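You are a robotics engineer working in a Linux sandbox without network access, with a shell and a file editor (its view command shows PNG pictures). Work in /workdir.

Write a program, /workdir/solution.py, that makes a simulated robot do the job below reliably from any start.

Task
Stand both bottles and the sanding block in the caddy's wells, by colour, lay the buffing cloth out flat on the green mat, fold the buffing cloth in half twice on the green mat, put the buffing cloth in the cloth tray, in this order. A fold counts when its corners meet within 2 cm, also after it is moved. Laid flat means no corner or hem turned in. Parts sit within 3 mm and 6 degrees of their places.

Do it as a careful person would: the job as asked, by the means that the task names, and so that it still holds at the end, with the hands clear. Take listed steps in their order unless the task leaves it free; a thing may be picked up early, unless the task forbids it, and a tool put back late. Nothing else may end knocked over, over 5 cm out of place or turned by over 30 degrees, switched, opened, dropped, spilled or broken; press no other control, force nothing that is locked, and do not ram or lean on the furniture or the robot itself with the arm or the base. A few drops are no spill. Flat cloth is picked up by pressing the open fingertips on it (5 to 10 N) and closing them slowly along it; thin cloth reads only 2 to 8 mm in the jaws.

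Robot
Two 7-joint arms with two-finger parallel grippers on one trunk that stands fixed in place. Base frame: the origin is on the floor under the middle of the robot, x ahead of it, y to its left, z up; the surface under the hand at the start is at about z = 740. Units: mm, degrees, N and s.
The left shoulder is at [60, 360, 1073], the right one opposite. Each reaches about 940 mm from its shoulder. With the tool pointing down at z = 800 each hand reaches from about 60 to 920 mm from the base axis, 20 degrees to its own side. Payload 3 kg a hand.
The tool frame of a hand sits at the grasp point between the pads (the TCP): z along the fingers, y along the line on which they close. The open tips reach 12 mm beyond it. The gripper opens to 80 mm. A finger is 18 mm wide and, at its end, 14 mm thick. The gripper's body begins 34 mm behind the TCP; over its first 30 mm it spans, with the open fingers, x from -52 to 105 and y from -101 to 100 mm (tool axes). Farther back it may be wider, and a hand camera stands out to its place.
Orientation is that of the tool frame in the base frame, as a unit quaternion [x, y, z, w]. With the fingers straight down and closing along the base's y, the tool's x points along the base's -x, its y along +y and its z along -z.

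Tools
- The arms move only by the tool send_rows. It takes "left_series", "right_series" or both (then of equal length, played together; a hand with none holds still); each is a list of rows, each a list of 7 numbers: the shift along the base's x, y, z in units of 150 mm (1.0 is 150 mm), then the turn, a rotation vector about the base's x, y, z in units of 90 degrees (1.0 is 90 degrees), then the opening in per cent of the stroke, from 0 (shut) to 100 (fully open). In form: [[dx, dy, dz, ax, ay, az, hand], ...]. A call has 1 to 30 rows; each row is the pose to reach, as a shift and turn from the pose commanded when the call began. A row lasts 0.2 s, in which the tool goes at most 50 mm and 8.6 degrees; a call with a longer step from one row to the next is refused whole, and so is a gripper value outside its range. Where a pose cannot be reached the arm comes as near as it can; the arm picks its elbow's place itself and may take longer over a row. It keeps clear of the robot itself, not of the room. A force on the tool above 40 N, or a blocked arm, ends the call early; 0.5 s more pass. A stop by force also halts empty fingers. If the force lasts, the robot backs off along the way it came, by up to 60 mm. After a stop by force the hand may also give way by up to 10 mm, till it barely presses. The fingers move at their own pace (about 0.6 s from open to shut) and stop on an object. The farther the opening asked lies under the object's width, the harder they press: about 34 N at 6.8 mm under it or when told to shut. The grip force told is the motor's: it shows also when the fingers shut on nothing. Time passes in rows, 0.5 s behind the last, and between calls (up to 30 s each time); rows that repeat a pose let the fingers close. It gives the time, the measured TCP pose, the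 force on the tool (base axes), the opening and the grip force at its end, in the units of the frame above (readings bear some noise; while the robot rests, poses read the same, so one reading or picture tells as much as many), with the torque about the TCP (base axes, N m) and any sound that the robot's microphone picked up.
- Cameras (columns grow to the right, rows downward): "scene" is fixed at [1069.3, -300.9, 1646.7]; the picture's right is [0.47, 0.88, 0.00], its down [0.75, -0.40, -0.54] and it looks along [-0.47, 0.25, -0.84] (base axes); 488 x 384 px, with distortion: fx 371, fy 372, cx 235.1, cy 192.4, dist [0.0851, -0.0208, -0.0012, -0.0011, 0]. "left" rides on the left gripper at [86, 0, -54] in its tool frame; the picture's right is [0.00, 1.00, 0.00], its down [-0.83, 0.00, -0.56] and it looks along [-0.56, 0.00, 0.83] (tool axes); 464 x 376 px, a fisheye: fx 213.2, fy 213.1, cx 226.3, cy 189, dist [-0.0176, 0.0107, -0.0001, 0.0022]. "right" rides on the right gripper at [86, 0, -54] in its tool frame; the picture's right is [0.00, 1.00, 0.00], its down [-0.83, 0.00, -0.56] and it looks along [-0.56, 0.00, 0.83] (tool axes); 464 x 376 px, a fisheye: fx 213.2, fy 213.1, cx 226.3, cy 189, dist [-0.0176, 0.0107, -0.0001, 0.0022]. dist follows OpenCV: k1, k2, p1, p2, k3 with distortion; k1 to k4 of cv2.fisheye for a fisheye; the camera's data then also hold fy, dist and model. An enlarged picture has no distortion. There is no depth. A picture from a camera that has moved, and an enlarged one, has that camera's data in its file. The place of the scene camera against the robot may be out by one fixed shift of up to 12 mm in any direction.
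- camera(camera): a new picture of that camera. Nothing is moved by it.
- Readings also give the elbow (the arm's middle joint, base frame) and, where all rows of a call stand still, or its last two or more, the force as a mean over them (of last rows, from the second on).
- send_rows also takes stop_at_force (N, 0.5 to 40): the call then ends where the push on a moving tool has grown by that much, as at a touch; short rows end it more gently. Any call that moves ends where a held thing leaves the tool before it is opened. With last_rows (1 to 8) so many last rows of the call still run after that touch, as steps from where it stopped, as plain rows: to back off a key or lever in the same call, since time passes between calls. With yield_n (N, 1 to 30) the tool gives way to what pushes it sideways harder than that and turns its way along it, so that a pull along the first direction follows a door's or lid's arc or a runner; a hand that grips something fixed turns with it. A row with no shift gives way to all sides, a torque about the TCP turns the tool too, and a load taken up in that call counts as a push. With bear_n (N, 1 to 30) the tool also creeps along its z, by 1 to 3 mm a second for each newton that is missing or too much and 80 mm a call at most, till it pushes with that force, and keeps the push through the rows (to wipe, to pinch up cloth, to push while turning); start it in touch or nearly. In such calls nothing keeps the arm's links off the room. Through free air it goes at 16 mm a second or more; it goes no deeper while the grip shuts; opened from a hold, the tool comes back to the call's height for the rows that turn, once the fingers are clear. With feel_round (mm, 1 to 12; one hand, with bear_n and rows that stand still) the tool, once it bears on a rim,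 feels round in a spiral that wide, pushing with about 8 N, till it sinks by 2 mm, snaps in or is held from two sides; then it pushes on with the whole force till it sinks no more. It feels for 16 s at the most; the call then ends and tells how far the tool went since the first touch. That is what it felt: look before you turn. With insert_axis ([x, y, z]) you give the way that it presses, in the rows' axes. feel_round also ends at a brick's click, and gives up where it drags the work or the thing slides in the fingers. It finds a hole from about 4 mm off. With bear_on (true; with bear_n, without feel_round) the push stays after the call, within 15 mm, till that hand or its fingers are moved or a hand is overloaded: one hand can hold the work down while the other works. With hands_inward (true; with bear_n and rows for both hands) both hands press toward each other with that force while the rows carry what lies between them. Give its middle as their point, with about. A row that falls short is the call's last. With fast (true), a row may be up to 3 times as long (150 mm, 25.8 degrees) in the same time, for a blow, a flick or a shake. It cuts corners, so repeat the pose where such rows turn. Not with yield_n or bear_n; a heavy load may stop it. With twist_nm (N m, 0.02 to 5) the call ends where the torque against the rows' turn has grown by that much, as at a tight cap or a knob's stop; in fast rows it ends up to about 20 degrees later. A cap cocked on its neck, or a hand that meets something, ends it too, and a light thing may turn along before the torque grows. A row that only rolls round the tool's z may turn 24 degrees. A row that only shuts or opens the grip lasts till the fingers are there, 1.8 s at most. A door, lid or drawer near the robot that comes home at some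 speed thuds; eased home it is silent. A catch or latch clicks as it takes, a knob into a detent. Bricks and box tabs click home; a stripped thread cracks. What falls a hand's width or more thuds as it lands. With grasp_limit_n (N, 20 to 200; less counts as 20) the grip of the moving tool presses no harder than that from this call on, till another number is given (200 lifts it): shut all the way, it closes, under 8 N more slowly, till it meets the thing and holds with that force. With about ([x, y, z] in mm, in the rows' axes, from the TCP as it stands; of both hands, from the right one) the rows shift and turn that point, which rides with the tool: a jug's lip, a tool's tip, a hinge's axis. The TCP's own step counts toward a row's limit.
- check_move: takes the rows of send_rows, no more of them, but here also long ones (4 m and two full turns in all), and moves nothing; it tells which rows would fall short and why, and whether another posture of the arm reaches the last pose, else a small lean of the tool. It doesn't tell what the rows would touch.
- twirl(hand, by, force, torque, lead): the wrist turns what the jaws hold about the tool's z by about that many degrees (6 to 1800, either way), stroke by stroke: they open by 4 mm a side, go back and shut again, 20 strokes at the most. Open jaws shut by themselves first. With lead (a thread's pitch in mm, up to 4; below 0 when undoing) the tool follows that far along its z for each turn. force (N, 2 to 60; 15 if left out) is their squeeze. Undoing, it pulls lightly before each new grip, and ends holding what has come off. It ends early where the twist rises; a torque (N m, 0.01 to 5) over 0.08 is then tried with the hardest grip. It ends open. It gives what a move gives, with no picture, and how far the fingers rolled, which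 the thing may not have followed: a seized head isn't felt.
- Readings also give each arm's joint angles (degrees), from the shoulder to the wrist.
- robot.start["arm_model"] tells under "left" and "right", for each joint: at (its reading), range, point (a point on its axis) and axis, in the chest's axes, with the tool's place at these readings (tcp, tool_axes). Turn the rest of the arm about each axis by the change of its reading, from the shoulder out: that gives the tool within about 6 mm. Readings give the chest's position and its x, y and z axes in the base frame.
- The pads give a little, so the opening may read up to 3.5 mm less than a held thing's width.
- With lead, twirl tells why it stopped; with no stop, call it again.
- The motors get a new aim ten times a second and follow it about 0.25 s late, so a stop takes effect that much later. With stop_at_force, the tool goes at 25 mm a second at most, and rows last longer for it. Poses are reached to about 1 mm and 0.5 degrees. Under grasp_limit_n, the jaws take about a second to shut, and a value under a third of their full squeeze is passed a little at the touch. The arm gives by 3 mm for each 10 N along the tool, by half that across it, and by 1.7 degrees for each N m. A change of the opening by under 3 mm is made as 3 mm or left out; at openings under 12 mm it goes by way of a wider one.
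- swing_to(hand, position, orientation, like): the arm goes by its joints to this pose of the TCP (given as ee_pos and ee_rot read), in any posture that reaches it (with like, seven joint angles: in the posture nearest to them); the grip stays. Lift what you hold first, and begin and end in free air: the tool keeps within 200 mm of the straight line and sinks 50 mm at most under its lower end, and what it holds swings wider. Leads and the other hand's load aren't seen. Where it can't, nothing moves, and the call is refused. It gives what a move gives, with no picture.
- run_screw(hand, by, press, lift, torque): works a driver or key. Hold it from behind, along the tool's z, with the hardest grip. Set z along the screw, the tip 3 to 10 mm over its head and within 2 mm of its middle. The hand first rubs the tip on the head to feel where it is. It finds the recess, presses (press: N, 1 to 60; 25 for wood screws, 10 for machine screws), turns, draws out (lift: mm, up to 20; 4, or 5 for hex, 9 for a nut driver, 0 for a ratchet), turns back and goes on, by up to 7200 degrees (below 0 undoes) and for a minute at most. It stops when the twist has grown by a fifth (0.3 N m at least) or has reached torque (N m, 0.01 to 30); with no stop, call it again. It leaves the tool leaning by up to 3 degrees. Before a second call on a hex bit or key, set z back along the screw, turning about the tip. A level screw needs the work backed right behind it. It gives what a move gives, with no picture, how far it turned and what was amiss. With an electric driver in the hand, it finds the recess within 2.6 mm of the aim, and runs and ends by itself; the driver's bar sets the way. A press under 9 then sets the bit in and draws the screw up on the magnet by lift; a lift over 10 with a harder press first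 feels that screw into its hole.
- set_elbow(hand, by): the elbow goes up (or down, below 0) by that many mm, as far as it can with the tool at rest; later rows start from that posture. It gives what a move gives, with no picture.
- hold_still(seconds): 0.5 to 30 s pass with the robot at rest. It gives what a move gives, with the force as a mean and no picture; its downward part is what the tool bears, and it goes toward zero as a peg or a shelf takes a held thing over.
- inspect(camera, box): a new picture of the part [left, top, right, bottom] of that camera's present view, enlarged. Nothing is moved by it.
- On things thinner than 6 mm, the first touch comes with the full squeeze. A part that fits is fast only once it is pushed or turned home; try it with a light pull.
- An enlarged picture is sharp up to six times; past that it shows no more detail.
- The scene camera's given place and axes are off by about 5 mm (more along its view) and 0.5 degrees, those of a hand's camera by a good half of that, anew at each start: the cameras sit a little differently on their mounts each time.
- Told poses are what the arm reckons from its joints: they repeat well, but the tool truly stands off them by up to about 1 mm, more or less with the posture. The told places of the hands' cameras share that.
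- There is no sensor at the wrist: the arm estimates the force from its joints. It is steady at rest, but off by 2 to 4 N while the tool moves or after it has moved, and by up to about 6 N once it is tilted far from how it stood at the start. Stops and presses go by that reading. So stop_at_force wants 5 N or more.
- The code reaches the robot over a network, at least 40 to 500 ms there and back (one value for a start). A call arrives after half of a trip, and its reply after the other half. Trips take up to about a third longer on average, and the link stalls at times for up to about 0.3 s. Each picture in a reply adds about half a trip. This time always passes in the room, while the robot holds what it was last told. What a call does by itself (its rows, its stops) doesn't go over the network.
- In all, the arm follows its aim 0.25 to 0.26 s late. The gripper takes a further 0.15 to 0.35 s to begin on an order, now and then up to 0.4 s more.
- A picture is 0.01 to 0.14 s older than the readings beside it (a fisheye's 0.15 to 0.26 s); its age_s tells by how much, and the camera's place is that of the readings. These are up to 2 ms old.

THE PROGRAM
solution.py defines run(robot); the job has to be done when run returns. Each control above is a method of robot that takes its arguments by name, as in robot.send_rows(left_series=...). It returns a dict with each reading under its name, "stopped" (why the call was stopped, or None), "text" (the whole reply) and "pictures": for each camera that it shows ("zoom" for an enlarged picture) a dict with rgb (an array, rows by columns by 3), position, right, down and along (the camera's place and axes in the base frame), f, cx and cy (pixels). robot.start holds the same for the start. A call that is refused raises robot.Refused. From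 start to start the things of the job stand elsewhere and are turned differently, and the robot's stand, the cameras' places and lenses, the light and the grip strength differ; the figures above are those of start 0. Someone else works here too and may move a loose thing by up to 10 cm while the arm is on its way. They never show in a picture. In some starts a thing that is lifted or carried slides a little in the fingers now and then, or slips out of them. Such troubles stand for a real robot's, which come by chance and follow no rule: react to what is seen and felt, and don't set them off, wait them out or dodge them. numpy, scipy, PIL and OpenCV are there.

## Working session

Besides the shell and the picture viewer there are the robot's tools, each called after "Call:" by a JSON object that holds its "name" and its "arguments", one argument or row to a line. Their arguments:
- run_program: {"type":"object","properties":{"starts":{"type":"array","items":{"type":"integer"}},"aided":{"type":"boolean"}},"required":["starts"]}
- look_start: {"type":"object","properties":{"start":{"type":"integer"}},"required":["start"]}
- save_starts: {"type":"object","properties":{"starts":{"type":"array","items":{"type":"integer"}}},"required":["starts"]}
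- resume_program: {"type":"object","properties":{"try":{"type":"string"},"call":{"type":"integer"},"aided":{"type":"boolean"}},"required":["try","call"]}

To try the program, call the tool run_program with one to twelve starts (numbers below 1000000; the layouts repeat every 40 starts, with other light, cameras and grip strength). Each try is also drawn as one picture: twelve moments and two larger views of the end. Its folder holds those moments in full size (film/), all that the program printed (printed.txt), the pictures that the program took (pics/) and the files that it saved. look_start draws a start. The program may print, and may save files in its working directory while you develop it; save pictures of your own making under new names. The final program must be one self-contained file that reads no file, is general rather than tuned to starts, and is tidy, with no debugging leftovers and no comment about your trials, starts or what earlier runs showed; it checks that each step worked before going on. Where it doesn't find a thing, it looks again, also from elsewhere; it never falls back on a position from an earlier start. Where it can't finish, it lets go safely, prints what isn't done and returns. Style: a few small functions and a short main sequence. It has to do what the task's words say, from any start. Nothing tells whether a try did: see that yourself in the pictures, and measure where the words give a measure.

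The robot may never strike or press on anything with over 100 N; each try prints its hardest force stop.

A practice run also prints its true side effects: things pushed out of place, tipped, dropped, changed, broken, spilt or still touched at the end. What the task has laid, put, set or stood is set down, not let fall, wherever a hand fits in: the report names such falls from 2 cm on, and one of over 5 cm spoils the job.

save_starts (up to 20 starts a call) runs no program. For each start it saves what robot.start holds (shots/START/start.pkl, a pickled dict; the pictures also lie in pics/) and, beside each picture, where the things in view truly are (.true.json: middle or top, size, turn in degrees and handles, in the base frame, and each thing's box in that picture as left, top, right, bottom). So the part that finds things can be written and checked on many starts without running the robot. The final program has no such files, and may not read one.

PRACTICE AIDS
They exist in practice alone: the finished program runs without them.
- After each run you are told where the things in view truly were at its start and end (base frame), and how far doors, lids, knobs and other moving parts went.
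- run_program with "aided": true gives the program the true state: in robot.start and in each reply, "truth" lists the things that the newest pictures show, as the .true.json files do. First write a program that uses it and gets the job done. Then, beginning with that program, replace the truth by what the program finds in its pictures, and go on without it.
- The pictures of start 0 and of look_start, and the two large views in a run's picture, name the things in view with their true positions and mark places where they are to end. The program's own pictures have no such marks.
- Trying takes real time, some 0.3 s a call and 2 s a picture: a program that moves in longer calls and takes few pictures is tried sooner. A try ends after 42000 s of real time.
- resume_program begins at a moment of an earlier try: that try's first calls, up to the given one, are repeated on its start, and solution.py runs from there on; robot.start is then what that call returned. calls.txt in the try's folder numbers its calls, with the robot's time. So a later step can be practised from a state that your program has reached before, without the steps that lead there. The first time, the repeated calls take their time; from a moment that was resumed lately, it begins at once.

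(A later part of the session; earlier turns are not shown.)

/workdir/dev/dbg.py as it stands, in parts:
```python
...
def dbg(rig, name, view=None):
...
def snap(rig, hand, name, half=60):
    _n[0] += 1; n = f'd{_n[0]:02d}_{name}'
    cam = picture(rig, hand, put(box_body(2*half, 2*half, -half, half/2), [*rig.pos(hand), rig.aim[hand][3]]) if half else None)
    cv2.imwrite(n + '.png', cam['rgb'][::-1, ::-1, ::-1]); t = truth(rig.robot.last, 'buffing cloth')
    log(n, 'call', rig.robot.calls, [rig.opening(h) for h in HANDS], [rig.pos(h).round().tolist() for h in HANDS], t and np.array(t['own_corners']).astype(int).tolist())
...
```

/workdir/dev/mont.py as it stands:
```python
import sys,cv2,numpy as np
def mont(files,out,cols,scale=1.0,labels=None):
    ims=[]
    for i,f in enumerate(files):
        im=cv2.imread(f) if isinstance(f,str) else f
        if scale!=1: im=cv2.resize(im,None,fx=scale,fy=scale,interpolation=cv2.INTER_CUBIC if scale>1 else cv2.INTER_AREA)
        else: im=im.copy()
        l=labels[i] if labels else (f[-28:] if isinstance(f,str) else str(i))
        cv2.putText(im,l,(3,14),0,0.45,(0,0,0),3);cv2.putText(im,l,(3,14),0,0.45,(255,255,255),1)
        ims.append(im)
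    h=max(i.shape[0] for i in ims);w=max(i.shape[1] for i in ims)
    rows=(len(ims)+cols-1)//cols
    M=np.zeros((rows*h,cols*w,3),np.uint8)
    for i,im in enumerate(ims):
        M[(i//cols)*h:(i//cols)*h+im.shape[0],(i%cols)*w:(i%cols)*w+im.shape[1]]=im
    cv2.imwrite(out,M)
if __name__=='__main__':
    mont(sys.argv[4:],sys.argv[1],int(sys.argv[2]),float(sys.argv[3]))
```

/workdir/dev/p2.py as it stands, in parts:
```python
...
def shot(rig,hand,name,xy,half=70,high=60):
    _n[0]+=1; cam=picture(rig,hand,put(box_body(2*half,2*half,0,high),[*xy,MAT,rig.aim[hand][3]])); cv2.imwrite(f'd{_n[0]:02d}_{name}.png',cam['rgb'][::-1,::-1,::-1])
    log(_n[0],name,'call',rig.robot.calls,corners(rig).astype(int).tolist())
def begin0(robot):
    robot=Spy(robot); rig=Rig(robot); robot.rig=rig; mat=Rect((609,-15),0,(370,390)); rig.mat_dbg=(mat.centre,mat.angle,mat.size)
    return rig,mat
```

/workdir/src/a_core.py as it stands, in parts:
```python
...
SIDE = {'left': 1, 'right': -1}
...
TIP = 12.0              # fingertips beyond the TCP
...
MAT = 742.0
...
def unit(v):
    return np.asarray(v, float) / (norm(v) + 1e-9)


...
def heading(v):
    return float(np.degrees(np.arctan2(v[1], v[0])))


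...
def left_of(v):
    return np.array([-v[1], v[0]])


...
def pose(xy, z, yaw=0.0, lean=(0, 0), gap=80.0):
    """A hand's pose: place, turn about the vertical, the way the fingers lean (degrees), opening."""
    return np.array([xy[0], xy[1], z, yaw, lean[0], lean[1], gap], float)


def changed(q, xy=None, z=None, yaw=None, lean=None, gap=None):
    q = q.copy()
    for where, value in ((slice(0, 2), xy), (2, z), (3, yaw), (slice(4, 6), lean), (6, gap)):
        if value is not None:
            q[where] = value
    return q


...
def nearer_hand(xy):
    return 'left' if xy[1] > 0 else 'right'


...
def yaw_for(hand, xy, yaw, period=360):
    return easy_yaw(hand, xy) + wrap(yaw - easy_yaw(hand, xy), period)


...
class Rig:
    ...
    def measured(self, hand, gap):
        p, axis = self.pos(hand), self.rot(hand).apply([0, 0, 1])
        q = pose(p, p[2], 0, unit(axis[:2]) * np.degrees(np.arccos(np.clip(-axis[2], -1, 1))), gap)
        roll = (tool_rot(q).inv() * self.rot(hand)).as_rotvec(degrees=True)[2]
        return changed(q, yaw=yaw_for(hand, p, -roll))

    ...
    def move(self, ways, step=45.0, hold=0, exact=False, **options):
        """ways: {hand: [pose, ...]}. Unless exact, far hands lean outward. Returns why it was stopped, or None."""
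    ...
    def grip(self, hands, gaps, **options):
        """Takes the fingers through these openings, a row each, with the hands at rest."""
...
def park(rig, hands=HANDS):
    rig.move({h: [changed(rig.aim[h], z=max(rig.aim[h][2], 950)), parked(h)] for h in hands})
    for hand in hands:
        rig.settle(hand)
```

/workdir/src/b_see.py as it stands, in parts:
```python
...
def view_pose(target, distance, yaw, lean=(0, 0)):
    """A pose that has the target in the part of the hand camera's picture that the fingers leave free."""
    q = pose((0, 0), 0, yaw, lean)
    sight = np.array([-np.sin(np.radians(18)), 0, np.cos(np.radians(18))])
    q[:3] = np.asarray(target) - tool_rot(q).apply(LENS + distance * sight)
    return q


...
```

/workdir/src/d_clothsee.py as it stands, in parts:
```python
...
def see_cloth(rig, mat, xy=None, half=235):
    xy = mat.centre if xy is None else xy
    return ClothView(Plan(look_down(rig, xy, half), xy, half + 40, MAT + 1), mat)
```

```bash
cd /workdir && cat src/d_clothsee.py src/e_spread.py dev/p2.py dev/dbg.py
```

```text
# ---------------------------------------------------------------- seeing the cloth

def cloth_mask(plan, mat):
    """The largest orange patch of a map; on the mat, all that is not green belongs to it."""
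    hue, sat, val = hsv(cv2.GaussianBlur(plan.rgb, (0, 0), 0.7))
    orange = np.where((hue > 8) & (hue < 40) & (val > 0.08) & plan.seen, sat - 0.015 * (hue - 30), 0)
    labels, count = ndimage.label(ndimage.binary_opening(orange > 0.62, iterations=2))
    if not count:
        return labels > 0
    core = labels == 1 + np.argmax(np.bincount(labels.ravel())[1:])
    inset = mat.inset(plan.points[:, :2]).reshape(hue.shape)
    green = ndimage.binary_opening((hue > 90) & (hue < 190) & (sat > 0.25) & (inset > -12))
    on_mat = np.zeros(hue.shape, np.uint8)
    if green.any():
        cv2.fillConvexPoly(on_mat, cv2.convexHull(cv2.findNonZero(green.astype(np.uint8))), 1)
    on_mat = ndimage.binary_erosion(on_mat, iterations=2) | (inset > 10)
    pale = on_mat & ((hue < 70) | (hue > 340)) & (val > 0.12) & (sat > 0.12) & plan.seen
    return ndimage.binary_fill_holes(ndimage.binary_dilation(core, iterations=40, mask=pale | (orange > 0.56)))


def outline_of(plan, mask):
    """The mask's border, anticlockwise, a point every millimetre."""
    found = cv2.findContours(mask.astype(np.uint8), cv2.RETR_EXTERNAL, cv2.CHAIN_APPROX_NONE)[0]
    points = ndimage.gaussian_filter1d(plan.place(max(found, key=len)), 1.5, axis=0, mode='wrap')
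    if cv2.contourArea(points.astype(np.float32), True) < 0:
        points = points[::-1]
    points = np.vstack([points, points[:1]])
    run = np.r_[0, np.cumsum(np.linalg.norm(np.diff(points, axis=0), axis=1))]
    return np.stack([np.interp(np.arange(0, run[-1]), run, c) for c in points.T], 1)


def fit_line(points):
    middle = points.mean(0)
    direction = np.linalg.svd(points - middle, full_matrices=False)[2][0]
    return middle, direction * np.sign(direction @ (points[-1] - points[0]))


def straight_run(points, slack=3.5):
    """How many of the points, from the first on, lie along one line."""
    count = 25
    while count + 5 < len(points):
        middle, direction = fit_line(points[6:count + 5])
        if np.abs((points[6:count + 5] - middle) @ left_of(direction)).max() > slack + count / 100:
            break
        count += 5
    return count


class Corner:
    """A convex point of the outline, with the two edges that leave it."""

    def __init__(self, view, index):
        ring = np.roll(view.outline, -index, axis=0)
        self.tip, self.index = ring[0], index
        self.sides = (ring, np.roll(ring[::-1], 1, axis=0))
        self.lengths = [straight_run(side[:340]) for side in self.sides]
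        self.ways = [fit_line(side[6:min(n, 70)])[1] for side, n in zip(self.sides, self.lengths)]
        self.angle = (heading(self.ways[1]) - heading(self.ways[0])) % 360
        self.inward = unit(self.ways[0] + self.ways[1])
        self.light = [np.roll(view.light, -index)[::sign][8:max(n - 15, 25)].mean()
                      for sign, n in zip((1, -1), self.lengths)]


class ClothView:
    """The cloth as seen from above."""

    def __init__(self, plan, mat):
        self.plan, self.mask = plan, cloth_mask(plan, mat)
        self.area = self.mask.sum() * plan.grain ** 2
        if self.area < 3000:
            raise Failed('the cloth is not in view')
        self.centre = np.array([plan.x[self.mask].mean(), plan.y[self.mask].mean()])
        self.outline = outline_of(plan, self.mask)
        ahead, behind = (np.roll(self.outline, n, axis=0) - self.outline for n in (-14, 14))
        chord = ahead - behind
        self.normal = chord[:, ::-1] * [1, -1] / np.linalg.norm(chord, axis=1, keepdims=True)
        value = cv2.GaussianBlur(plan.rgb.max(2).astype(np.float32), (0, 0), 1.5)
        near, far = (plan.sample(value, self.outline + d * self.normal) for d in (6, 22))
        self.light = np.clip(near / np.maximum(far, 1), 0, 1.02)
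        angle = np.degrees(np.arctan2(behind[:, 1], behind[:, 0]) - np.arctan2(ahead[:, 1], ahead[:, 0])) % 360
        sharp = (angle == ndimage.minimum_filter1d(angle, 25, mode='wrap')) & (angle < 145)
        self.corners = [Corner(self, i) for i in np.flatnonzero(sharp)]


def look_down(rig, xy, half, turn=0):
    """An enlarged picture of the bench round a point, taken from above."""
    hand = nearer_hand(xy)
    out = outward(hand, xy)
    for lean in range(-12, 40, 4):
        q = view_pose([*xy, MAT], max(1.9 * half, 320), heading(out) - SIDE[hand] * turn, (lean + turn / 5) * out)
        if stretch(hand, q) < ARM_SPAN:
            break
    if norm(rig.aim[OTHER[hand]][:3] - parked(OTHER[hand])[:3]) > 1:
        park(rig, [OTHER[hand]])
    rig.move({hand: [changed(rig.aim[hand], z=max(rig.aim[hand][2], 950)), q]}, hold=1)
    rig.settle(hand)
    return picture(rig, hand, put(box_body(2 * half, 2 * half, 0, 0), [*xy, MAT, q[3]]))


def see_cloth(rig, mat, xy=None, half=235):
    xy = mat.centre if xy is None else xy
    return ClothView(Plan(look_down(rig, xy, half), xy, half + 40, MAT + 1), mat)


# ---------------------------------------------------------------- spreading the cloth

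CLOTH = 300.0           # side of the square cloth
PINCH_GAP = 50.0
BITE = 19.0             # from a hem to the middle of a pinch
END = 16.0              # from a corner to the middle of a pinch, along the hem


def holds(rig, hand):
    return rig.opening(hand) > 0.8


def pinch(rig, spots):
    """Presses the open fingertips on the cloth and closes them along it. spots: {hand: pose}."""
    rig.move({h: [changed(q, z=max(rig.aim[h][2], 950)), changed(q, z=MAT + 90)] for h, q in spots.items()})
    rig.move({h: [changed(q, z=MAT + TIP + 5)] for h, q in spots.items()}, step=25)
    for h in spots:
        rig.grip([h], [PINCH_GAP] * 3, bear_n=7)
    if rig.grip(spots, np.linspace(PINCH_GAP, 0, 9)[1:]):
        rig.grip(spots, [0, 0])
    for h in spots:
        rig.aim[h] = rig.measured(h, 0)
    log('pinch', [(h, rig.opening(h), rig.pos(h).round()) for h in spots])
    return all(holds(rig, h) for h in spots)


def let_go(rig, hands, gap=24):
    rig.grip(hands, [gap, gap])
    ways = {}
    for h in hands:
        q = rig.aim[h].copy()
        q[:3] -= 40 * finger_way(q)
        ways[h] = [q, changed(q, z=q[2] + 60)]
    rig.move(ways, step=25)


def trail_by_tip(rig, mat, tip, inward):
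    """Lifts the cloth by one point and draws it over the mat, so that its far corner trails behind."""
    xy = tip + BITE * inward
    side = 1 if mat.local((500, 0))[1] < 0 else -1
    hand = 'left' if side > 0 else 'right'
    yaw = yaw_for(hand, xy, heading(inward) + 90, 180)
    if not pinch(rig, {hand: pose(xy, MAT, yaw, gap=PINCH_GAP)}):
        return let_go(rig, [hand])
    start, end = mat.at(-165, -side * 175), mat.at(125, side * 130)
    lead = unit(end - start)
    top = MAT + 440
    yaw = yaw_for(hand, start, yaw + heading(lead) - heading(-inward))
    lifted = changed(rig.aim[hand], xy=xy + 60 * inward, z=MAT + 260)
    rig.move({hand: [lifted, pose(start, top, yaw, gap=0)]}, hold=5)
    dbg(rig, 'hang')
    rig.move({hand: [pose(start, top - 45, yaw, gap=0), pose(start + 70 * lead, top - 85, yaw, gap=0),
                     pose(end, MAT + 35, yaw, gap=0)]}, step=30)
    let_go(rig, [hand])


def pair_poses(middle, z, angle, width, lean=(0, 0), gap=0.0):
    """Both hands on one line, cameras outward; hands that are close lean apart."""
    apart = np.clip((230 - width) / 5, 0, 27)
    return {h: pose(middle + SIDE[h] * width / 2 * way(angle), z, angle - 90 - 90 * SIDE[h],
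                    np.asarray(lean) - SIDE[h] * apart * way(angle), gap) for h in HANDS}


def carry_pair(rig, stations, **how):
    """Takes both hands through stations of (middle, z, angle, width, lean)."""
    poses = [pair_poses(*s) for s in stations]
    return rig.move({h: [p[h] for p in poses] for h in HANDS}, **how)


def lift_hem(rig, a, b, inward, width):
    """Pinches a hem at two points and lifts the cloth clear. Returns the side that lay down."""
    angle = 90 + wrap(heading(a - b) - 90, 180)
    middle = (a + b) / 2 + BITE * inward
    if not pinch(rig, pair_poses(middle, MAT, angle, norm(a - b), gap=PINCH_GAP)):
        return None
    carry_pair(rig, [(middle + 30 * inward, MAT + 150, angle, norm(a - b)),
                     (middle + 60 * inward, MAT + CLOTH + 40, angle, width)], step=35)
    return middle + 60 * inward, angle


def swing_pair(rig, held, goal, angle, width):
    z = MAT + CLOTH + 40
    carry_pair(rig, [(held[0] + (goal - held[0]) * t, z, held[1] + (angle - held[1]) * t, width)
                     for t in np.linspace(0, 1, 2 + int(abs(angle - held[1]) / 8))[1:]], hold=5)


def trail_by_hem(rig, mat, corner, k, width):
    """Lays the cloth by a corner and a point of its hem; the corner's other hem comes to lie straight."""
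    along = corner.ways[k]
    inward = left_of(along) * (1 if k == 0 else -1)
    a = corner.tip + END * along
    held = lift_hem(rig, a, a + width * along, inward, width)
    if held is None:
        return let_go(rig, HANDS)
    corner_side = -np.sign(along @ way(held[1]))
    side = 1 if mat.local((500, 0))[1] < 0 else -1
    angle = mat.angle + 90 + 40 * side
    lead = left_of(way(angle)) * np.sign(-inward @ left_of(way(held[1])))
    centre = mat.at(-20, 0) + corner_side * 20 * way(angle)
    start, end = centre - 180 * lead, centre + 150 * lead
    swing_pair(rig, held, start, angle, width)
    dbg(rig, 'hang2')
    carry_pair(rig, [(start, MAT + CLOTH - 10, angle, width), (start + 60 * lead, MAT + CLOTH - 45, angle, width),
                     (end, MAT + 30, angle, width)], step=30)
    let_go(rig, HANDS)


def lay_flat(rig, mat, first, second):
    """Lays the cloth out on the mat by two neighbouring corners."""
    along = unit(second.tip - first.tip)
    inward = left_of(along) * np.sign(left_of(along) @ (first.inward + second.inward))
    width = CLOTH - 2 * END - 4
    held = lift_hem(rig, first.tip + END * along, second.tip - END * along, inward, width)
    if held is None:
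        return let_go(rig, HANDS)
    angle, lead = mat.angle + 90, -mat.axes[0]
    start, end = mat.at(165, 0), mat.at(-150, 0)
    swing_pair(rig, held, start, angle, width)
    dbg(rig, 'hang3')
    carry_pair(rig, [(start, MAT + CLOTH - 10, angle, width), (start + 50 * lead, MAT + CLOTH - 45, angle, width),
                     (end, MAT + 24, angle, width, -20 * lead)], step=30)
    let_go(rig, HANDS)


def true_corners(view):
    return [c for c in view.corners if 72 < c.angle < 108 and min(c.light) > 0.9 and min(c.lengths) >= 35]


def whole_hems(view):
    corners = true_corners(view)
    return [(a, b) for a in corners for b in corners
            if 0.9 * CLOTH < norm(b.tip - a.tip) < 1.04 * CLOTH
            and a.ways[0] @ unit(b.tip - a.tip) > 0.9 and b.ways[1] @ unit(a.tip - b.tip) > 0.9]


def is_flat(view):
    return view.area > 0.96 * CLOTH ** 2 and len(whole_hems(view)) == 4


def spread_cloth(rig, mat):
    for _ in range(8):
        view = see_cloth(rig, mat)
        dbg(rig, 'top', view)
        if is_flat(view):
            return view
        hems = whole_hems(view)
        short = [(c, k) for c in true_corners(view) for k in (0, 1) if c.lengths[k] >= 105 and c.light[k] > 0.93]
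        if hems:
            log('lay_flat')
            lay_flat(rig, mat, *max(hems, key=lambda e: abs(unit(e[0].tip - e[1].tip)[1]) - e[0].tip[0] / 500))
        elif short:
            c, k = max(short, key=lambda e: e[0].lengths[e[1]] + 100 * abs(e[0].ways[e[1]][1]) - e[0].tip[0] / 5)
            log('by hem', c.lengths[k])
            trail_by_hem(rig, mat, c, k, min(c.lengths[k] - END - 16, 200))
        else:
            c = max(view.corners, key=lambda c: norm(c.tip - view.centre) - abs(c.angle - 85)
                    + 300 * np.mean(c.light) - c.tip[0] / 4)
            log('by tip', c.tip.round())
            trail_by_tip(rig, mat, c.tip, c.inward)
    raise Failed('the cloth does not lie flat')


def pinch2(rig, spots, order=None, press=7):
    rig.move({h: [changed(q, z=950), changed(q, z=MAT + 90)] for h, q in spots.items()})
    rig.move({h: [changed(q, z=MAT + TIP + 7)] for h, q in spots.items()}, step=25)
    for grp in ([[h] for h in order] if order else [list(spots)]):
        for h in grp: rig.grip([h], [spots[h][6]] * 3, bear_n=press)
        rig.read=rig.robot.send_rows(**{h+'_series':[[0,0,0,0,0,0,float(x/.8)] for x in [*np.linspace(spots[h][6],0,9)[1:],0]] for h in grp})
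        rig.grip(grp, [0])
    for h in spots:
        rig.aim[h] = rig.measured(h, 0)
    log('pinch', [(h, rig.opening(h), rig.pos(h).round()) for h in spots])
def spin(v,a):
    c,s=way(a); return np.asarray(v)@np.array([[c,s],[-s,c]])
def begin(robot):
    robot=Spy(robot); rig=Rig(robot); robot.rig=rig
    m=truth(robot.start,'green mat'); mat=Rect(m['top'],m['yaw'],m['size']); rig.mat_dbg=(mat.centre,mat.angle,mat.size)
    return rig,mat
def tipped(q, lean):
    r=Rot.from_rotvec([lean[1],-lean[0],0],degrees=True)*tool_rot(q); axis=r.apply([0,0,1])
    q=changed(q,lean=unit(axis[:2])*np.degrees(np.arccos(np.clip(-axis[2],-1,1))))
    return changed(q,yaw=q[3]-(tool_rot(q).inv()*r).as_rotvec(degrees=True)[2])
def ends(v,A):
    box=cv2.boxPoints(cv2.minAreaRect(v.outline.astype(np.float32)))
    P=np.array([min((c.tip for c in v.corners),key=lambda t:norm(t-b)) for b in box]); P=P[np.argsort(-SIDE[A]*P[:,1])]
    return (*P[:2][np.argsort(P[:2,0])],*P[2:][np.argsort(P[2:,0])])
def shot(rig,hand,name,xy,half=70,high=60):
    _n[0]+=1; cam=picture(rig,hand,put(box_body(2*half,2*half,0,high),[*xy,MAT,rig.aim[hand][3]])); cv2.imwrite(f'd{_n[0]:02d}_{name}.png',cam['rgb'][::-1,::-1,::-1])
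    log(_n[0],name,'call',rig.robot.calls,corners(rig).astype(int).tolist())
def begin0(robot):
    robot=Spy(robot); rig=Rig(robot); robot.rig=rig; mat=Rect((609,-15),0,(370,390)); rig.mat_dbg=(mat.centre,mat.angle,mat.size)
    return rig,mat


import pickle, time
_n = [0]
_T0 = time.time()
def log(*a):
    with open('log.txt', 'a') as f: print(*a, file=f)
def truth(r, name, key=None):
    for t in r.get('truth', []):
        if t['name'] == name and (key is None or key in t): return t
def dbg(rig, name, view=None):
    _n[0] += 1; n = f'd{_n[0]:02d}_{name}'
    if view is None:
        c = np.mean([rig.pos(h) for h in HANDS if rig.aim[h][6] < 1] or [np.array([650, 0, 800])], 0)
        r = rig.robot.inspect(camera='scene', box=_box(rig, put(box_body(340, 340, 742, c[2] + 30), [c[0], c[1], 0, 0])))
        cv2.imwrite(n + '.png', r['pictures']['zoom']['rgb'][:, :, ::-1]); t = truth(r, 'buffing cloth')
    else:
        t = rig.__dict__.get('truth_cloth')
        pickle.dump((view.plan.cam, t, view.plan.origin + view.plan.x.shape[0] * view.plan.grain / 2, rig.__dict__.get('mat_dbg')), open(n + '.pkl', 'wb'))
    log(n, 't', rig.read['t'], 'call', rig.robot.calls, [rig.opening(h) for h in HANDS], t and np.array(t['own_corners']).astype(int).tolist(), t and t['lies_open'])
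def _box(rig, pts):
    uv = project(rig.robot.start['pictures']['scene'], pts)
    return [int(v) for v in (*np.clip(uv.min(0), 0, [450, 350]), *np.clip(uv.max(0), 30, [488, 384]))]
class Spy:
    """counts calls, logs stops, keeps the truth"""
    def __init__(s, robot):
        s._r = robot; s.start = robot.start; s.Refused = robot.Refused; s.calls = 0; s.rig = None; s.T = {}; s.keep(robot.start)
        if 'scene' not in s.start.get('pictures', {}) or 'left' not in s.start['pictures'] or 'right' not in s.start['pictures']:
            s.start = dict(s.start); s.start['pictures'] = {}
            for c in ('scene', 'left', 'right'):
                r = robot.camera(camera=c); s.start['pictures'][c] = r['pictures'][c]; s.calls += 1
                s.start['truth'] = s.start.get('truth', []) + r.get('truth', [])
            if 'left_ee_pos' not in s.start:
                r = robot.hold_still(seconds=0.5); s.calls += 1
                s.start.update({k: v for k, v in r.items() if k not in ('pictures', 'truth')})
    def keep(s, r):
        for t in r.get('truth', []): s.T[t['name'] + ('_top' if 'top' in t else '')] = t
    def __getattr__(s, name):
        f = getattr(s._r, name)
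        def g(**kw):
            r = f(**kw); s.calls += 1
            if r.get('stopped'): log('  STOP call', s.calls, r["stopped"][:230])
            if name == 'send_rows':
                extra = [l for l in r['text'].split('\n') if not l.startswith(('t:', 'left_', 'right_', 'chest', 'left joints', 'right joints', 'stop'))]
                if extra: log('  call', s.calls, ' | '.join(extra)[:260])
            if s.rig is not None and truth(r, 'buffing cloth'): s.rig.truth_cloth = truth(r, 'buffing cloth')
            s.last = r; s.keep(r)
            return r
        return g
def dbg_pic(rig, name):
    _n[0] += 1; n = f'p{_n[0]:02d}_{name}'
    (k, cam), = rig.robot.last['pictures'].items()
    pickle.dump((cam, dict(rig.robot.T), {k: v for k, v in rig.read.items() if k not in ('pictures', 'truth')}, dict(rig.mount)), open(n + '.pkl', 'wb'))
    log(n, 't', rig.read['t'], 'call', rig.robot.calls, [rig.read[h + '_joint angles'] for h in HANDS if rig.pos(h)[2] < 1100])
def snap(rig, hand, name, half=60):
    _n[0] += 1; n = f'd{_n[0]:02d}_{name}'
    cam = picture(rig, hand, put(box_body(2*half, 2*half, -half, half/2), [*rig.pos(hand), rig.aim[hand][3]]) if half else None)
    cv2.imwrite(n + '.png', cam['rgb'][::-1, ::-1, ::-1]); t = truth(rig.robot.last, 'buffing cloth')
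    log(n, 'call', rig.robot.calls, [rig.opening(h) for h in HANDS], [rig.pos(h).round().tolist() for h in HANDS], t and np.array(t['own_corners']).astype(int).tolist())
def corners(rig):
    return np.array(rig.robot.T['buffing cloth']['own_corners'])
```

```bash
cd /workdir && cat dev/f4.py dev/g7.py dev/g8.py dev/b.sh dev/s.sh dev/vt.py; cat src/b_see.py
```

```text
def pinch2(rig, spots):
    rig.move({h: [changed(q, z=950), changed(q, z=MAT + 90)] for h, q in spots.items()})
    rig.move({h: [changed(q, z=MAT + TIP + 7)] for h, q in spots.items()}, step=25)
    for h, q in spots.items():
        rig.grip([h], [q[6]] * 3, bear_n=7)
    rig.grip(spots, [*np.linspace(q[6], 0, 7)[1:], 0])
    rig.grip(spots, [0])
    for h in spots:
        rig.aim[h] = rig.measured(h, 0)
    log('pinch', [(h, rig.opening(h), rig.pos(h).round(), rig.read[h+'_ft_force']) for h in spots])

def run(robot):
    robot=Spy(robot); rig=Rig(robot); robot.rig=rig
    m=truth(robot.start,'green mat'); mat=Rect(m['top'],m['yaw'],m['size']); rig.mat_dbg=(mat.centre,mat.angle,mat.size)
    park(rig)
    C=corners(rig)[:,:2]; C=C+(C-C.mean(0))*0.03; FL,FR,NR,NL=C
    a,b=NL+12*unit(NR-NL),NR+12*unit(NL-NR)
    angle=heading(a-b); inward=-left_of(way(angle)); mid=(a+b)/2+4*inward; w=norm(a-b)
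    pinch2(rig,pair_poses(mid,MAT,angle,w,gap=30))
    for h in HANDS: snap(rig,h,'pinched',24)
    FL,FR,NR,NL=corners(rig)[:,:2]
    angle2=heading(FL-FR); goal=(FL+FR)/2+8*left_of(way(angle2))
    def st(s):
        return (mid+(goal-mid)*s, MAT+14+8*s+112*(1-abs(2*s-1)**1.4), angle+(angle2-angle)*s, w)
    carry_pair(rig,[st(t) for t in np.linspace(0,.5,8)[1:]],step=30)
    snap(rig,'left','top'); dbg(rig,'top')
    carry_pair(rig,[st(t) for t in np.linspace(.5,1,10)[1:]],step=30)
    snap(rig,'left','end',40); snap(rig,'right','end',40); dbg(rig,'end')
    rig.grip(HANDS,[12,24,36]); snap(rig,'left','open',30)
    let_go(rig,HANDS,36)
    v=see_cloth(rig,mat); dbg(rig,'top',v)
    print('real',round(time.time()-_T0))

def run(robot):
    rig,mat=begin(robot)
    for A,side,dist in TESTS:
        B=OTHER[A]; K,S,K1,S1=ends(see_cloth(rig,mat),A); park(rig)
        n=unit(S-K); f=-SIDE[A]*left_of(n); m=K+82*n
        p,d=(S,-n) if side=='open' else (K,n)
        q=pose(p+30*f-16*d,MAT+TIP+5,yaw_for(A,p,heading(n)+180),gap=20)
        rig.move({A:[changed(q,z=950),changed(q,z=800)]}); rig.move({A:[q]},step=25); rig.grip([A],[20]*3,bear_n=6)
        q=rig.measured(A,20)
        rig.move({A:[changed(q,xy=q[:2]+(dist+7)*d)]},step=8,bear_n=5); log(rig.read[A+'_ft_force'],rig.pos(A))
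        q=rig.measured(A,20); shot(rig,A,'pushed',q[:2],50)
        rig.move({A:[changed(q,z=q[2]+3,xy=q[:2]-15*d),changed(q,z=850,xy=q[:2]-25*d)]},step=20)
        rig.move({A:[view_pose([*m,MAT],260,yaw_for(A,p,heading(f)),40*f)]})
        shot(rig,A,'left',m+20*f,70,30)
        v=see_cloth(rig,mat); dbg(rig,'top',v)
    print('real',round(time.time()-_T0))
TESTS=[('left','open',45),('right','crease',50)]

def run(robot):
    rig,mat=begin0(robot)
    K1,S1,K,S=np.array([[564,-165.5],[712.4,-170],[580,133.5],[727,127]]); A,B='left','right'
    park(rig)
    n=unit(S-K); f=-SIDE[A]*left_of(n); m=K+100*n
    qs=pose(m+5*f,MAT+110,yaw_for(A,m,heading(n)+180),38*f,gap=80)
    rig.move({A:[changed(qs,z=950),qs]})
    rig.move({A:[changed(qs,z=MAT+52,xy=m+18*f),changed(qs,xy=m+40*f,z=MAT+45)]},step=15)
    snap(rig,A,'under',50)
    rig.move({A:[changed(qs,xy=m+30*f,z=MAT+46,gap=0)]},step=2,hold=2); snap(rig,A,'shut',50)
    a=m+30*f; a1=K1+102*n-32*f
    def st(s): return changed(qs,xy=a+(a1-a)*s,z=MAT+46-12*s+85*(1-abs(2*s-1)**1.7),lean=np.interp(s,[0,.45,.8,1],[38,-30,-30,-20])*f,gap=0)
    rig.move({A:[st(s) for s in np.linspace(0,.5,8)[1:]]},step=30); snap(rig,A,'top',70); dbg(rig,'top')
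    rig.move({A:[st(s) for s in np.linspace(.5,.8,5)[1:]]},step=30); snap(rig,A,'mid',60)
    rig.move({A:[st(s) for s in np.linspace(.8,1,4)[1:]]},step=30); snap(rig,A,'end',60); dbg(rig,'end')
    rig.grip([A],[15,24]); q=rig.aim[A]
    rig.move({A:[changed(q,xy=q[:2]+50*f,z=q[2]+15),changed(q,xy=q[:2]+50*f,z=900)]},step=20)
    v=see_cloth(rig,mat); dbg(rig,'top',v)
    print('real',round(time.time()-_T0))
#!/bin/bash
cd /workdir; cat src/a_core.py src/b_see.py src/c1_partsee.py src/c2_parts.py src/d_clothsee.py src/e_spread.py $(ls src/f_fold.py 2>/dev/null) dev/dbg.py "$@" > solution.py; python3 -c "import solution"
#!/bin/bash
cd /workdir; d=$(ls -d runs/* | tail -1); cut -c1-${W:-200} $d/log.txt | grep -v '^settle'; echo $d; tail -1 $d/calls.txt; rm -f dev/m1.png; SC=${1:-0.65} COLS=${2:-4} python3 dev/vt.py $d
import sys,pickle,glob;sys.path.insert(0,'dev')
from mont import mont
for _f in 'a_core b_see d_clothsee'.split(): exec(open(f'src/{_f}.py').read())
def draw(v,t=None):
    im=v.plan.rgb[:,:,::-1].copy(); P=lambda p:tuple(((np.array(p[:2])-v.plan.origin)/v.plan.grain).round().astype(int).tolist())
    for p,l in zip(v.outline[::2],v.light[::2]): cv2.circle(im,P(p),0,(255,255,255) if l>0.93 else (255,0,0) if l>0.85 else (0,0,0),2)
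    if t:
        for k in t['own_corners']: cv2.circle(im,P(k),5,(255,0,255),2)
    for c in v.corners:
        if 60<c.angle<120:
            for w,n in zip(c.ways,c.lengths): cv2.line(im,P(c.tip),P(c.tip+w*n),(0,0,255),1)
            s=f"{c.angle:.0f} {c.lengths[0]},{c.lengths[1]} {c.light[0]*100:.0f},{c.light[1]*100:.0f}"
            o=P(c.tip-c.inward*14); o=(min(max(o[0]-60,0),im.shape[1]-150),o[1]+4)
            cv2.putText(im,s,o,0,0.45,(0,0,0),3);cv2.putText(im,s,o,0,0.45,(0,255,255),1)
    return im
if __name__=='__main__':
    import os
    ims=[];L=[]; sc=float(os.environ.get('SC',0.6)); cols=int(os.environ.get('COLS',6))
    fs=[]
    for f in sys.argv[1:]:
        fs+=sorted(glob.glob(f+'/d[0-9]*'+os.environ.get('PAT','*'))) if os.path.isdir(f) else [f]
    for f in fs:
        if f.endswith('png'):
            im=cv2.imread(f); ims.append(cv2.resize(im,None,fx=480/max(im.shape),fy=480/max(im.shape))); L.append(f[14:-4]); continue
        cam,t,c,m=pickle.load(open(f,'rb'))[:4]
        v=ClothView(Plan(cam,c,int(os.environ.get('HALF',240)),743,int(os.environ.get('HALF',240))/240),Rect(*m)); ims.append(draw(v,t)); L.append(f[14:-4]+f' {v.area/900:.0f}%')
    mont(ims,'dev/m1.png',cols,sc,L)


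# ---------------------------------------------------------------- cameras

def project(cam, points):
    d = np.atleast_2d(np.asarray(points, float)) - cam['position']
    x, y, z = d @ cam['right'], d @ cam['down'], d @ cam['along']
    k = cam.get('dist')
    if k is not None and cam.get('model') == 'fisheye':
        r = np.hypot(x, y) + 1e-9
        t = np.arctan2(r, z)
        scale = t * np.polyval([k[3], k[2], k[1], k[0], 1], t * t) / r
        a, b = x * scale, y * scale
    else:
        a, b = x / np.maximum(z, 1), y / np.maximum(z, 1)
        if k is not None:
            r2 = np.minimum(a * a + b * b, 2.0)
            scale = np.polyval([k[4], k[1], k[0], 1], r2)
            a, b = (a * scale + 2 * k[2] * a * b + k[3] * (r2 + 2 * a * a),
                    b * scale + k[2] * (r2 + 2 * b * b) + 2 * k[3] * a * b)
    return np.stack([cam['f'] * a + cam['cx'], cam.get('fy', cam['f']) * b + cam['cy']], 1)


def turned(cam, turn, position):
    return dict(cam, position=position, **{a: turn.apply(np.array(cam[a])) for a in ('right', 'down', 'along')})


def remounted(cam, mount):
    """A hand's camera shifted (mm) and turned (degrees) in the tool's axes."""
    shift, turn = cam['tool'].apply(np.reshape(mount, (2, 3)))
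    return turned(cam, Rot.from_rotvec(turn, degrees=True), cam['position'] + shift)


def picture(rig, hand, points=None):
    """A picture of a hand's camera; with points, an enlarged one of the part that holds them."""
    if points is None:
        cam = rig.robot.camera(camera=hand)['pictures'][hand]
    else:
        start = rig.robot.start
        whole = turned(start['pictures'][hand], rig.rot(hand) * Rot.from_quat(start[hand + '_ee_rot']).inv(),
                       rig.pos(hand) + rig.rot(hand).apply(LENS))
        size, uv = np.array(whole['rgb'].shape[1::-1]), project(whole, points)
        low, high = np.clip(uv.min(0), 0, size - 24), np.clip(uv.max(0) + 1, 24, size)
        box = [int(v) for v in (*low, *np.maximum(high, low + 24))]
        cam = rig.robot.inspect(camera=hand, box=box)['pictures']['zoom']
    return remounted(dict(cam, tool=rig.rot(hand)), rig.mount[hand])


def view_pose(target, distance, yaw, lean=(0, 0)):
    """A pose that has the target in the part of the hand camera's picture that the fingers leave free."""
    q = pose((0, 0), 0, yaw, lean)
    sight = np.array([-np.sin(np.radians(18)), 0, np.cos(np.radians(18))])
    q[:3] = np.asarray(target) - tool_rot(q).apply(LENS + distance * sight)
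    return q


def hsv(rgb):
    """Hue in degrees, saturation and value from 0 to 1."""
    return cv2.split(cv2.cvtColor(rgb.astype(np.float32) / 255, cv2.COLOR_RGB2HSV))


class Plan:
    """A picture laid onto a level plane: a square map round a point."""

    def __init__(self, cam, centre, half, z, grain=1.0):
        self.cam, self.grain, self.origin = cam, grain, np.asarray(centre[:2], float) - half
        steps = np.arange(0, 2 * half, grain)
        self.x, self.y = np.meshgrid(self.origin[0] + steps, self.origin[1] + steps)
        self.points = np.stack([self.x.ravel(), self.y.ravel(), np.full(self.x.size, z)], 1)
        uv = project(cam, self.points).astype(np.float32).reshape(*self.x.shape, 2)
        height, width = cam['rgb'].shape[:2]
        self.seen = (uv[..., 0] >= 0) & (uv[..., 0] <= width - 1) & (uv[..., 1] >= 0) & (uv[..., 1] <= height - 1)
        self.rgb = cv2.remap(cam['rgb'], uv, None, cv2.INTER_LINEAR)

    def place(self, pixels):
        return self.origin + np.asarray(pixels, float).reshape(-1, 2) * self.grain

    def sample(self, image, xy):
        return ndimage.map_coordinates(image, ((np.atleast_2d(xy) - self.origin) / self.grain).T[::-1],
                                       order=1, mode='nearest')


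# ---------------------------------------------------------------- finding rigid things

def box_body(length, width, low, high):
    return np.array([[a * length / 2, b * width / 2, z] for a in (-1, 1) for b in (-1, 1) for z in (low, high)])


def round_body(diameter, low, high):
    return np.array([[*way(a) * diameter / 2, z] for a in range(0, 360, 10) for z in (low, high)])


def put(body, place):
    """A body's points at a place: x, y, z and the turn about the vertical."""
    c, s = way(place[3])
    return body @ np.array([[c, s, 0], [-s, c, 0], [0, 0, 1]]) + place[:3]


def colour_mask(rgb, colour):
    hue, sat, val = hsv(cv2.GaussianBlur(rgb, (0, 0), 0.6))
    if colour == 'dark':
        return (val < 0.16) | ((val < 0.68) & (sat < np.maximum(0.2, 0.75 - 1.2 * val)))
    if colour == 'yellow':      # pale in the light, a deep brown in the shade
        return (hue > np.minimum(16 + 28 * val, 33)) & (hue < 70) & (sat > np.clip(1.5 - hue / 50, 0.35, 0.72)) & (val > 0.1)
    middle, spread, least = {'green': (135, 45, 0.25), 'blue': (215, 25, 0.3), 'red': (354, 17, 0.45)}[colour]
    return (np.abs(wrap(hue - middle)) < spread) & (sat > least) & (val > 0.08)


def find_edges(cam, mask, body, place, reach, count=64):
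    """Follows a convex body's silhouette and finds the border of its colour within reach (mm) of it.
    Returns the body's points, and for each the line in the picture that it should fall on, scaled to mm."""
    uv = project(cam, put(body, place))
    hull = cv2.convexHull(uv.astype(np.float32), returnPoints=False)[:, 0]
    hull = np.r_[hull, hull[0]]
    sides = np.diff(uv[hull], axis=0)
    run = np.r_[0, np.cumsum(np.linalg.norm(sides, axis=1))]
    marks = (np.arange(count) + 0.5) * run[-1] / count
    own = np.stack([np.interp(marks, run, c) for c in body[hull].T], 1)
    normal = sides[np.searchsorted(run, marks) - 1][:, ::-1] * [1, -1]
    normal /= np.linalg.norm(normal, axis=1, keepdims=True)
    scale = norm(put(body, place).mean(0) - cam['position']) / cam['f']
    steps = np.arange(-reach / scale - 2, reach / scale + 2, 0.5)
    between = steps[:-1] + 0.25
    start = project(cam, put(own, place))
    lines = (start[:, None] + steps[:, None] * normal[:, None]).astype(np.float32)
    inside = cv2.remap(mask.astype(np.float32), lines, None, cv2.INTER_LINEAR, borderMode=cv2.BORDER_REPLICATE) > 0.5
    border = inside[:, :-1] & ~inside[:, 1:] & (np.abs(between) <= reach / scale)
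    nearest = between[np.where(border, np.abs(between), np.inf).argmin(1)]
    shades = cv2.remap(cam['rgb'].astype(np.float32), lines, None, cv2.INTER_LINEAR)
    weight = ((np.diff(shades, axis=1) ** 2).sum(2) + 1e-6) * (np.abs(between - nearest[:, None]) <= 1.5)
    offset = (normal * start).sum(1) + weight @ between / weight.sum(1)
    found = border.any(1)
    return own[found], scale * normal[found], scale * offset[found]


def fit(views, place, reaches=(12, 6, 3), with_mount=False):
    """Fits bodies that share one place to pictures, if asked together with the camera's mount.
    views: (camera, mask, body). Returns the place, the share of the silhouettes found there, and the mount."""
    views = [(cam, ndimage.binary_fill_holes(mask), body) for cam, mask, body in views]
    trust = np.array([1e-3, 1e-3, 1e-2, 0.5, 0.5, 0.5, 5, 5, 5])[:9 if with_mount else 3]

    def unpack(x):
        cams = [remounted(cam, x[3:]) if with_mount else cam for cam, _, _ in views]
        return np.asarray(place, float) + [x[0], x[1], 0, x[2]], cams

    def misfit(x):
        at, cams = unpack(x)
        return np.concatenate([(project(cam, put(own, at)) * normal).sum(1) - offset
                               for cam, (own, normal, offset) in zip(cams, edges)])

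    x = np.zeros(len(trust))
    for reach in reaches:
        at, cams = unpack(x)
        edges = [find_edges(cam, mask, body, at, reach) for cam, (_, mask, body) in zip(cams, views)]
        x = optimize.least_squares(lambda x: np.r_[trust * x, np.arctan(misfit(x) * 2 / reach) * reach / 2],
                                   x, max_nfev=20).x
    at, cams = unpack(x)
    tolerance = max(1.5, 1.3 * norm(at[:3] - cams[0]['position']) / cams[0]['f'])
    return at, (np.abs(misfit(x)) < tolerance).sum() / (64 * len(views)), x[3:]


def find_sheet(cams, colour, size, z):
    """A rectangular patch of one colour and about this size, from the camera that is nearest to it."""
    found = []
    for cam in cams:
        plan = Plan(cam, (680, 0), 800, z, 2.5)
        mask = ndimage.binary_opening(colour_mask(plan.rgb, colour), iterations=3)
        for contour in cv2.findContours(mask.astype(np.uint8), cv2.RETR_EXTERNAL, cv2.CHAIN_APPROX_SIMPLE)[0]:
            points = plan.place(contour).astype(np.float32)
            centre, sides, angle = cv2.minAreaRect(points)
            if max(abs(s / size - 1) for s in sides) < 0.14 and cv2.contourArea(points) > 0.6 * size ** 2:
                found.append((norm(centre - cam['position'][:2]), Rect(centre, angle, sides)))
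    return min(found, key=lambda f: f[0])[1] if found else None


def survey(rig):
    """Finds the mat and the tray from high above."""
    mat = tray = None
    for shift in ((0, 0), (90, -90), (-70, 60)):
        rig.move({h: [changed(rig.aim[h], z=CLEAR), changed(parked(h), xy=parked(h)[:2] + shift * np.array([1, SIDE[h]]))]
                  for h in HANDS}, hold=1)
        cams = [picture(rig, h) for h in HANDS]
        mat = mat or find_sheet(cams, 'green', 380, MAT)
        tray = tray or find_sheet(cams, 'blue', TRAY_SIZE, TRAY_RIM - 6)
        if mat and tray:
            return mat, tray
    raise Failed('the tray was not found' if mat else 'the mat was not found')
```

```bash
cd /workdir && cat runs/042_start0/log.txt | cut -c1-220; SC=0.8 COLS=4 python3 dev/vt.py runs/042_start0; for f in g5 g6; do echo "== $f"; cat dev/$f.py; done
```

```text
d01_under call 7 [80.0, 79.6] [[678.0, 90.0, 787.0], [520.0, -330.0, 1190.0]] [[683, 115, 743], [705, -168, 746], [710, -169, 747], [695, 121, 744]]
d02_shut call 9 [2.7, 79.6] [[678.0, 99.0, 789.0], [520.0, -330.0, 1190.0]] [[685, 85, 770], [705, -168, 746], [710, -169, 747], [702, 112, 800]]
d03_top call 11 [2.7, 79.6] [[673.0, -20.0, 867.0], [520.0, -330.0, 1190.0]] [[680, -8, 847], [705, -168, 746], [709, -170, 747], [696, -26, 882]]
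d04_top t 296.0 call 12 [2.7, 79.6] [[680, -8, 847], [705, -168, 746], [709, -170, 747], [696, -26, 882]] 0.31
d05_mid call 14 [2.7, 79.6] [[670.0, -90.0, 827.0], [520.0, -330.0, 1190.0]] [[680, -80, 807], [705, -168, 746], [709, -171, 747], [690, -97, 845]]
d06_end call 16 [2.7, 79.6] [[667.0, -138.0, 775.0], [520.0, -330.0, 1190.0]] [[678, -132, 755], [705, -168, 746], [708, -172, 747], [687, -143, 795]]
d07_end t 301.5 call 17 [2.7, 79.6] [[678, -132, 755], [705, -168, 746], [708, -172, 747], [687, -143, 795]] 0.26
settle left [35.0, -20.6, -26.9, 120.3, -8.9, 78.4, 11.3] -> [3.4, -18.2, 0.3, 120.6, 0.0, 77.5, 3.8] 1.8 None
d08_top t 317.5 call 23 [77.7, 79.6] [[689, -142, 771], [705, -168, 745], [708, -172, 746], [686, -178, 753]] 0.26
== g5

def ends(v,A):
    box=cv2.boxPoints(cv2.minAreaRect(v.outline.astype(np.float32)))
    P=np.array([min((c.tip for c in v.corners),key=lambda t:norm(t-b)) for b in box]); P=P[np.argsort(-SIDE[A]*P[:,1])]
    return (*P[:2][np.argsort(P[:2,0])],*P[2:][np.argsort(P[2:,0])])
def run(robot):
    rig,mat=begin(robot)
    for A,dn,df,gap,skew in TESTS:
        B=OTHER[A]; K,S,K1,S1=ends(see_cloth(rig,mat),A); park(rig); c0=corners(rig)
        n=unit(S-K); f=-SIDE[A]*left_of(n); m=K+82*n
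        qs=pose(m-40*f+60*n,MAT+100,yaw_for(A,m,heading(n)+180-SIDE[A]*-40),25*f,gap=80)
        qb=pose(K+dn*n+df*f,MAT,heading(n)-SIDE[A]*skew,20*spin(n,-SIDE[A]*skew),gap=gap)
        pinch2(rig,{B:qb})
        rig.move({B:[changed(qb,xy=qb[:2]+30*f+12*n,z=MAT+95,lean=30*n,yaw=heading(n),gap=0)]},step=20)
        rig.move({A:[changed(qs,z=950),qs]})
        _n[0]+=1; cam=picture(rig,A,put(box_body(170,90,0,80),[*(m+30*f),MAT,0])); cv2.imwrite(f'd{_n[0]:02d}_{dn}_{df}_{gap}_{skew}.png',cam['rgb'][::-1,::-1,::-1])
        c=corners(rig); log(A,dn,df,gap,skew,rig.opening(B),'before',c0[3]-c0[0],c0[2]-c0[1],'lifted',c[3]-c[0],c[2]-c[1])
        park(rig,[A])
        rig.move({B:[changed(qb,xy=qb[:2]+3*f,z=MAT+20,gap=0)]},step=20); let_go(rig,[B],50)
    v=see_cloth(rig,mat); dbg(rig,'top',v)
    print('real',round(time.time()-_T0))
TESTS=[('left',4,7,34,0),('right',4,10,40,0),('left',8,16,70,30),('right',13,13,66,45),('left',2,12,44,0),('right',7,7,34,0),('left',4,12,50,20)]
== g6

def run(robot):
    rig,mat=begin(robot)
    K,S,K1,S1=np.array([[564,-165.5],[712.4,-170],[580,133.5],[727,127]]); A,B='right','left'
    park(rig)
    n=unit(S-K); f=-SIDE[A]*left_of(n); d0=unit(n-f)
    a=S-21*d0; b=K+13*n+8*f
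    qa=pose(a,MAT,yaw_for(A,a,heading(-d0)),-18*d0,gap=74); qb=pose(b,MAT,heading(n),20*n,gap=36)
    pinch2(rig,{A:qa,B:qb},[A,B])
    for h in HANDS: snap(rig,h,'pinched',30)
    a1=S1-15*n-26*f; b1=K1+13*n-22*f
    def st(s):
        z=MAT+16+20*s+108*(1-abs(2*s-1)**1.6); t=np.interp(s,[0,.1,.5,.85,1],[0,0,1,1,.8])
        return tipped(changed(qa,xy=a+(a1-a)*s,z=z,gap=0),-TA*t*f),tipped(changed(qb,xy=b+(b1-b)*s,z=z+6*np.sin(np.pi*s),gap=0),-TB*t*f)
    def go(ss): 
        W=[st(s) for s in ss]; return rig.move({A:[w[0] for w in W],B:[w[1] for w in W]},step=30)
    go(np.linspace(0,.5,8)[1:]); snap(rig,A,'top',70); snap(rig,B,'top',70)
    go(np.linspace(.5,1,9)[1:]); snap(rig,A,'end',50); snap(rig,B,'end',50)
    rig.grip(HANDS,[15,30,50]); snap(rig,A,'open',50)
    let_go(rig,HANDS,60); park(rig)
    v=see_cloth(rig,mat); dbg(rig,'top',v)
    print('real',round(time.time()-_T0))
TA,TB=15,25
```

View /workdir/dev/m1.png

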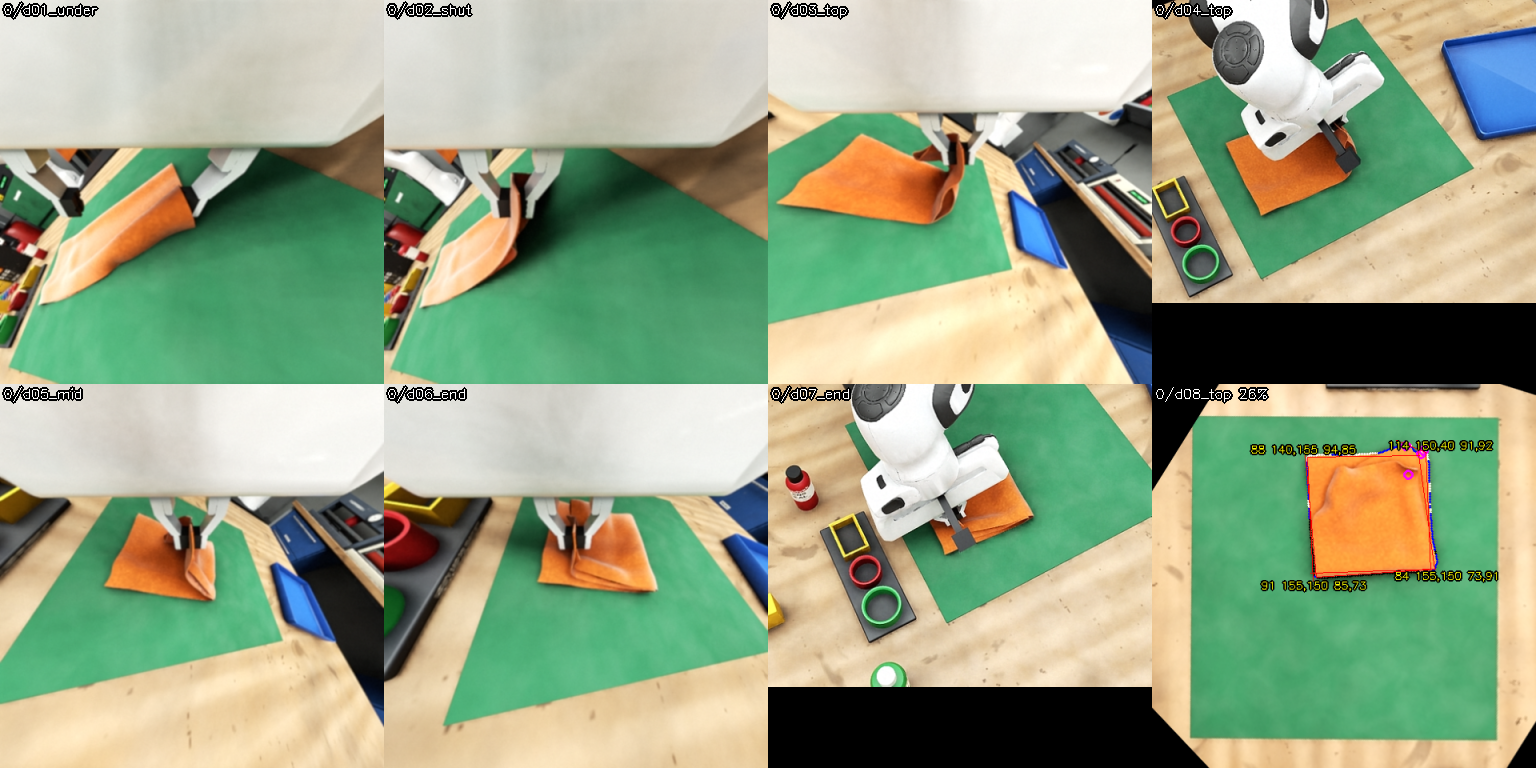

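```bash
cd /workdir && cat > dev/h1.py <<'EOF'

def run(robot):
    rig,mat=begin0(robot)
    K1,S1,K,S=np.array([[564,-165.5],[712.4,-170],[580,133.5],[727,127]]); A,B='left','right'
    park(rig,[B])
    n=unit(S-K); f=-SIDE[A]*left_of(n); yaw=yaw_for(A,S,heading(n)+180)
    q=pose(S+AT*f+16*n,MAT+TIP+5,yaw,gap=20)
    rig.move({A:[changed(q,z=950),changed(q,z=800)]}); rig.move({A:[q]},step=25); rig.grip([A],[20]*3,bear_n=6)
    q=rig.measured(A,20)
    rig.move({A:[changed(q,xy=q[:2]-(PUSH+7)*n)]},step=8,bear_n=5)
    q=rig.measured(A,20)
    rig.move({A:[changed(q,z=q[2]+3,xy=q[:2]+15*n),changed(q,z=850,xy=q[:2]+25*n)]},step=20)
    m=S-(PUSH+IN)*n
    rig.move({A:[view_pose([*m,MAT],200,yaw_for(A,m,heading(f)),40*f)]}); shot(rig,A,'tunnel',m+10*f,45,30)
    qs=pose(m+5*f,MAT+110,yaw,38*f,gap=80)
    rig.move({A:[changed(qs,z=950),qs]})
    rig.move({A:[changed(qs,z=MAT+52,xy=m+18*f),changed(qs,xy=m+40*f,z=MAT+45)]},step=15)
    snap(rig,A,'under',50)
    rig.move({A:[changed(qs,xy=m+30*f,z=MAT+46,gap=0)]},step=2,hold=2); snap(rig,A,'shut',50)
    a=m+30*f; a1=S1-GOAL*n-32*f
    def st(s): return changed(qs,xy=a+(a1-a)*s,z=MAT+46-12*s+85*(1-abs(2*s-1)**1.7),lean=np.interp(s,[0,.45,.8,1],[38,-30,-30,-20])*f,gap=0)
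    rig.move({A:[st(s) for s in np.linspace(0,.5,8)[1:]]},step=30); snap(rig,A,'top',70)
    rig.move({A:[st(s) for s in np.linspace(.5,1,8)[1:]]},step=30); snap(rig,A,'end',60)
    rig.grip([A],[15,24]); q=rig.aim[A]
    rig.move({A:[changed(q,xy=q[:2]+50*f,z=q[2]+15),changed(q,xy=q[:2]+50*f,z=900)]},step=20)
    v=see_cloth(rig,mat); dbg(rig,'top',v); shot(rig,nearer_hand(mat.centre),'zoom',S1-70*n-50*f,90,0)
    print('real',round(time.time()-_T0))
AT,PUSH,IN,GOAL=30,28,28,42
EOF
dev/b.sh dev/p2.py dev/h1.py
```

```text
(no output)
```

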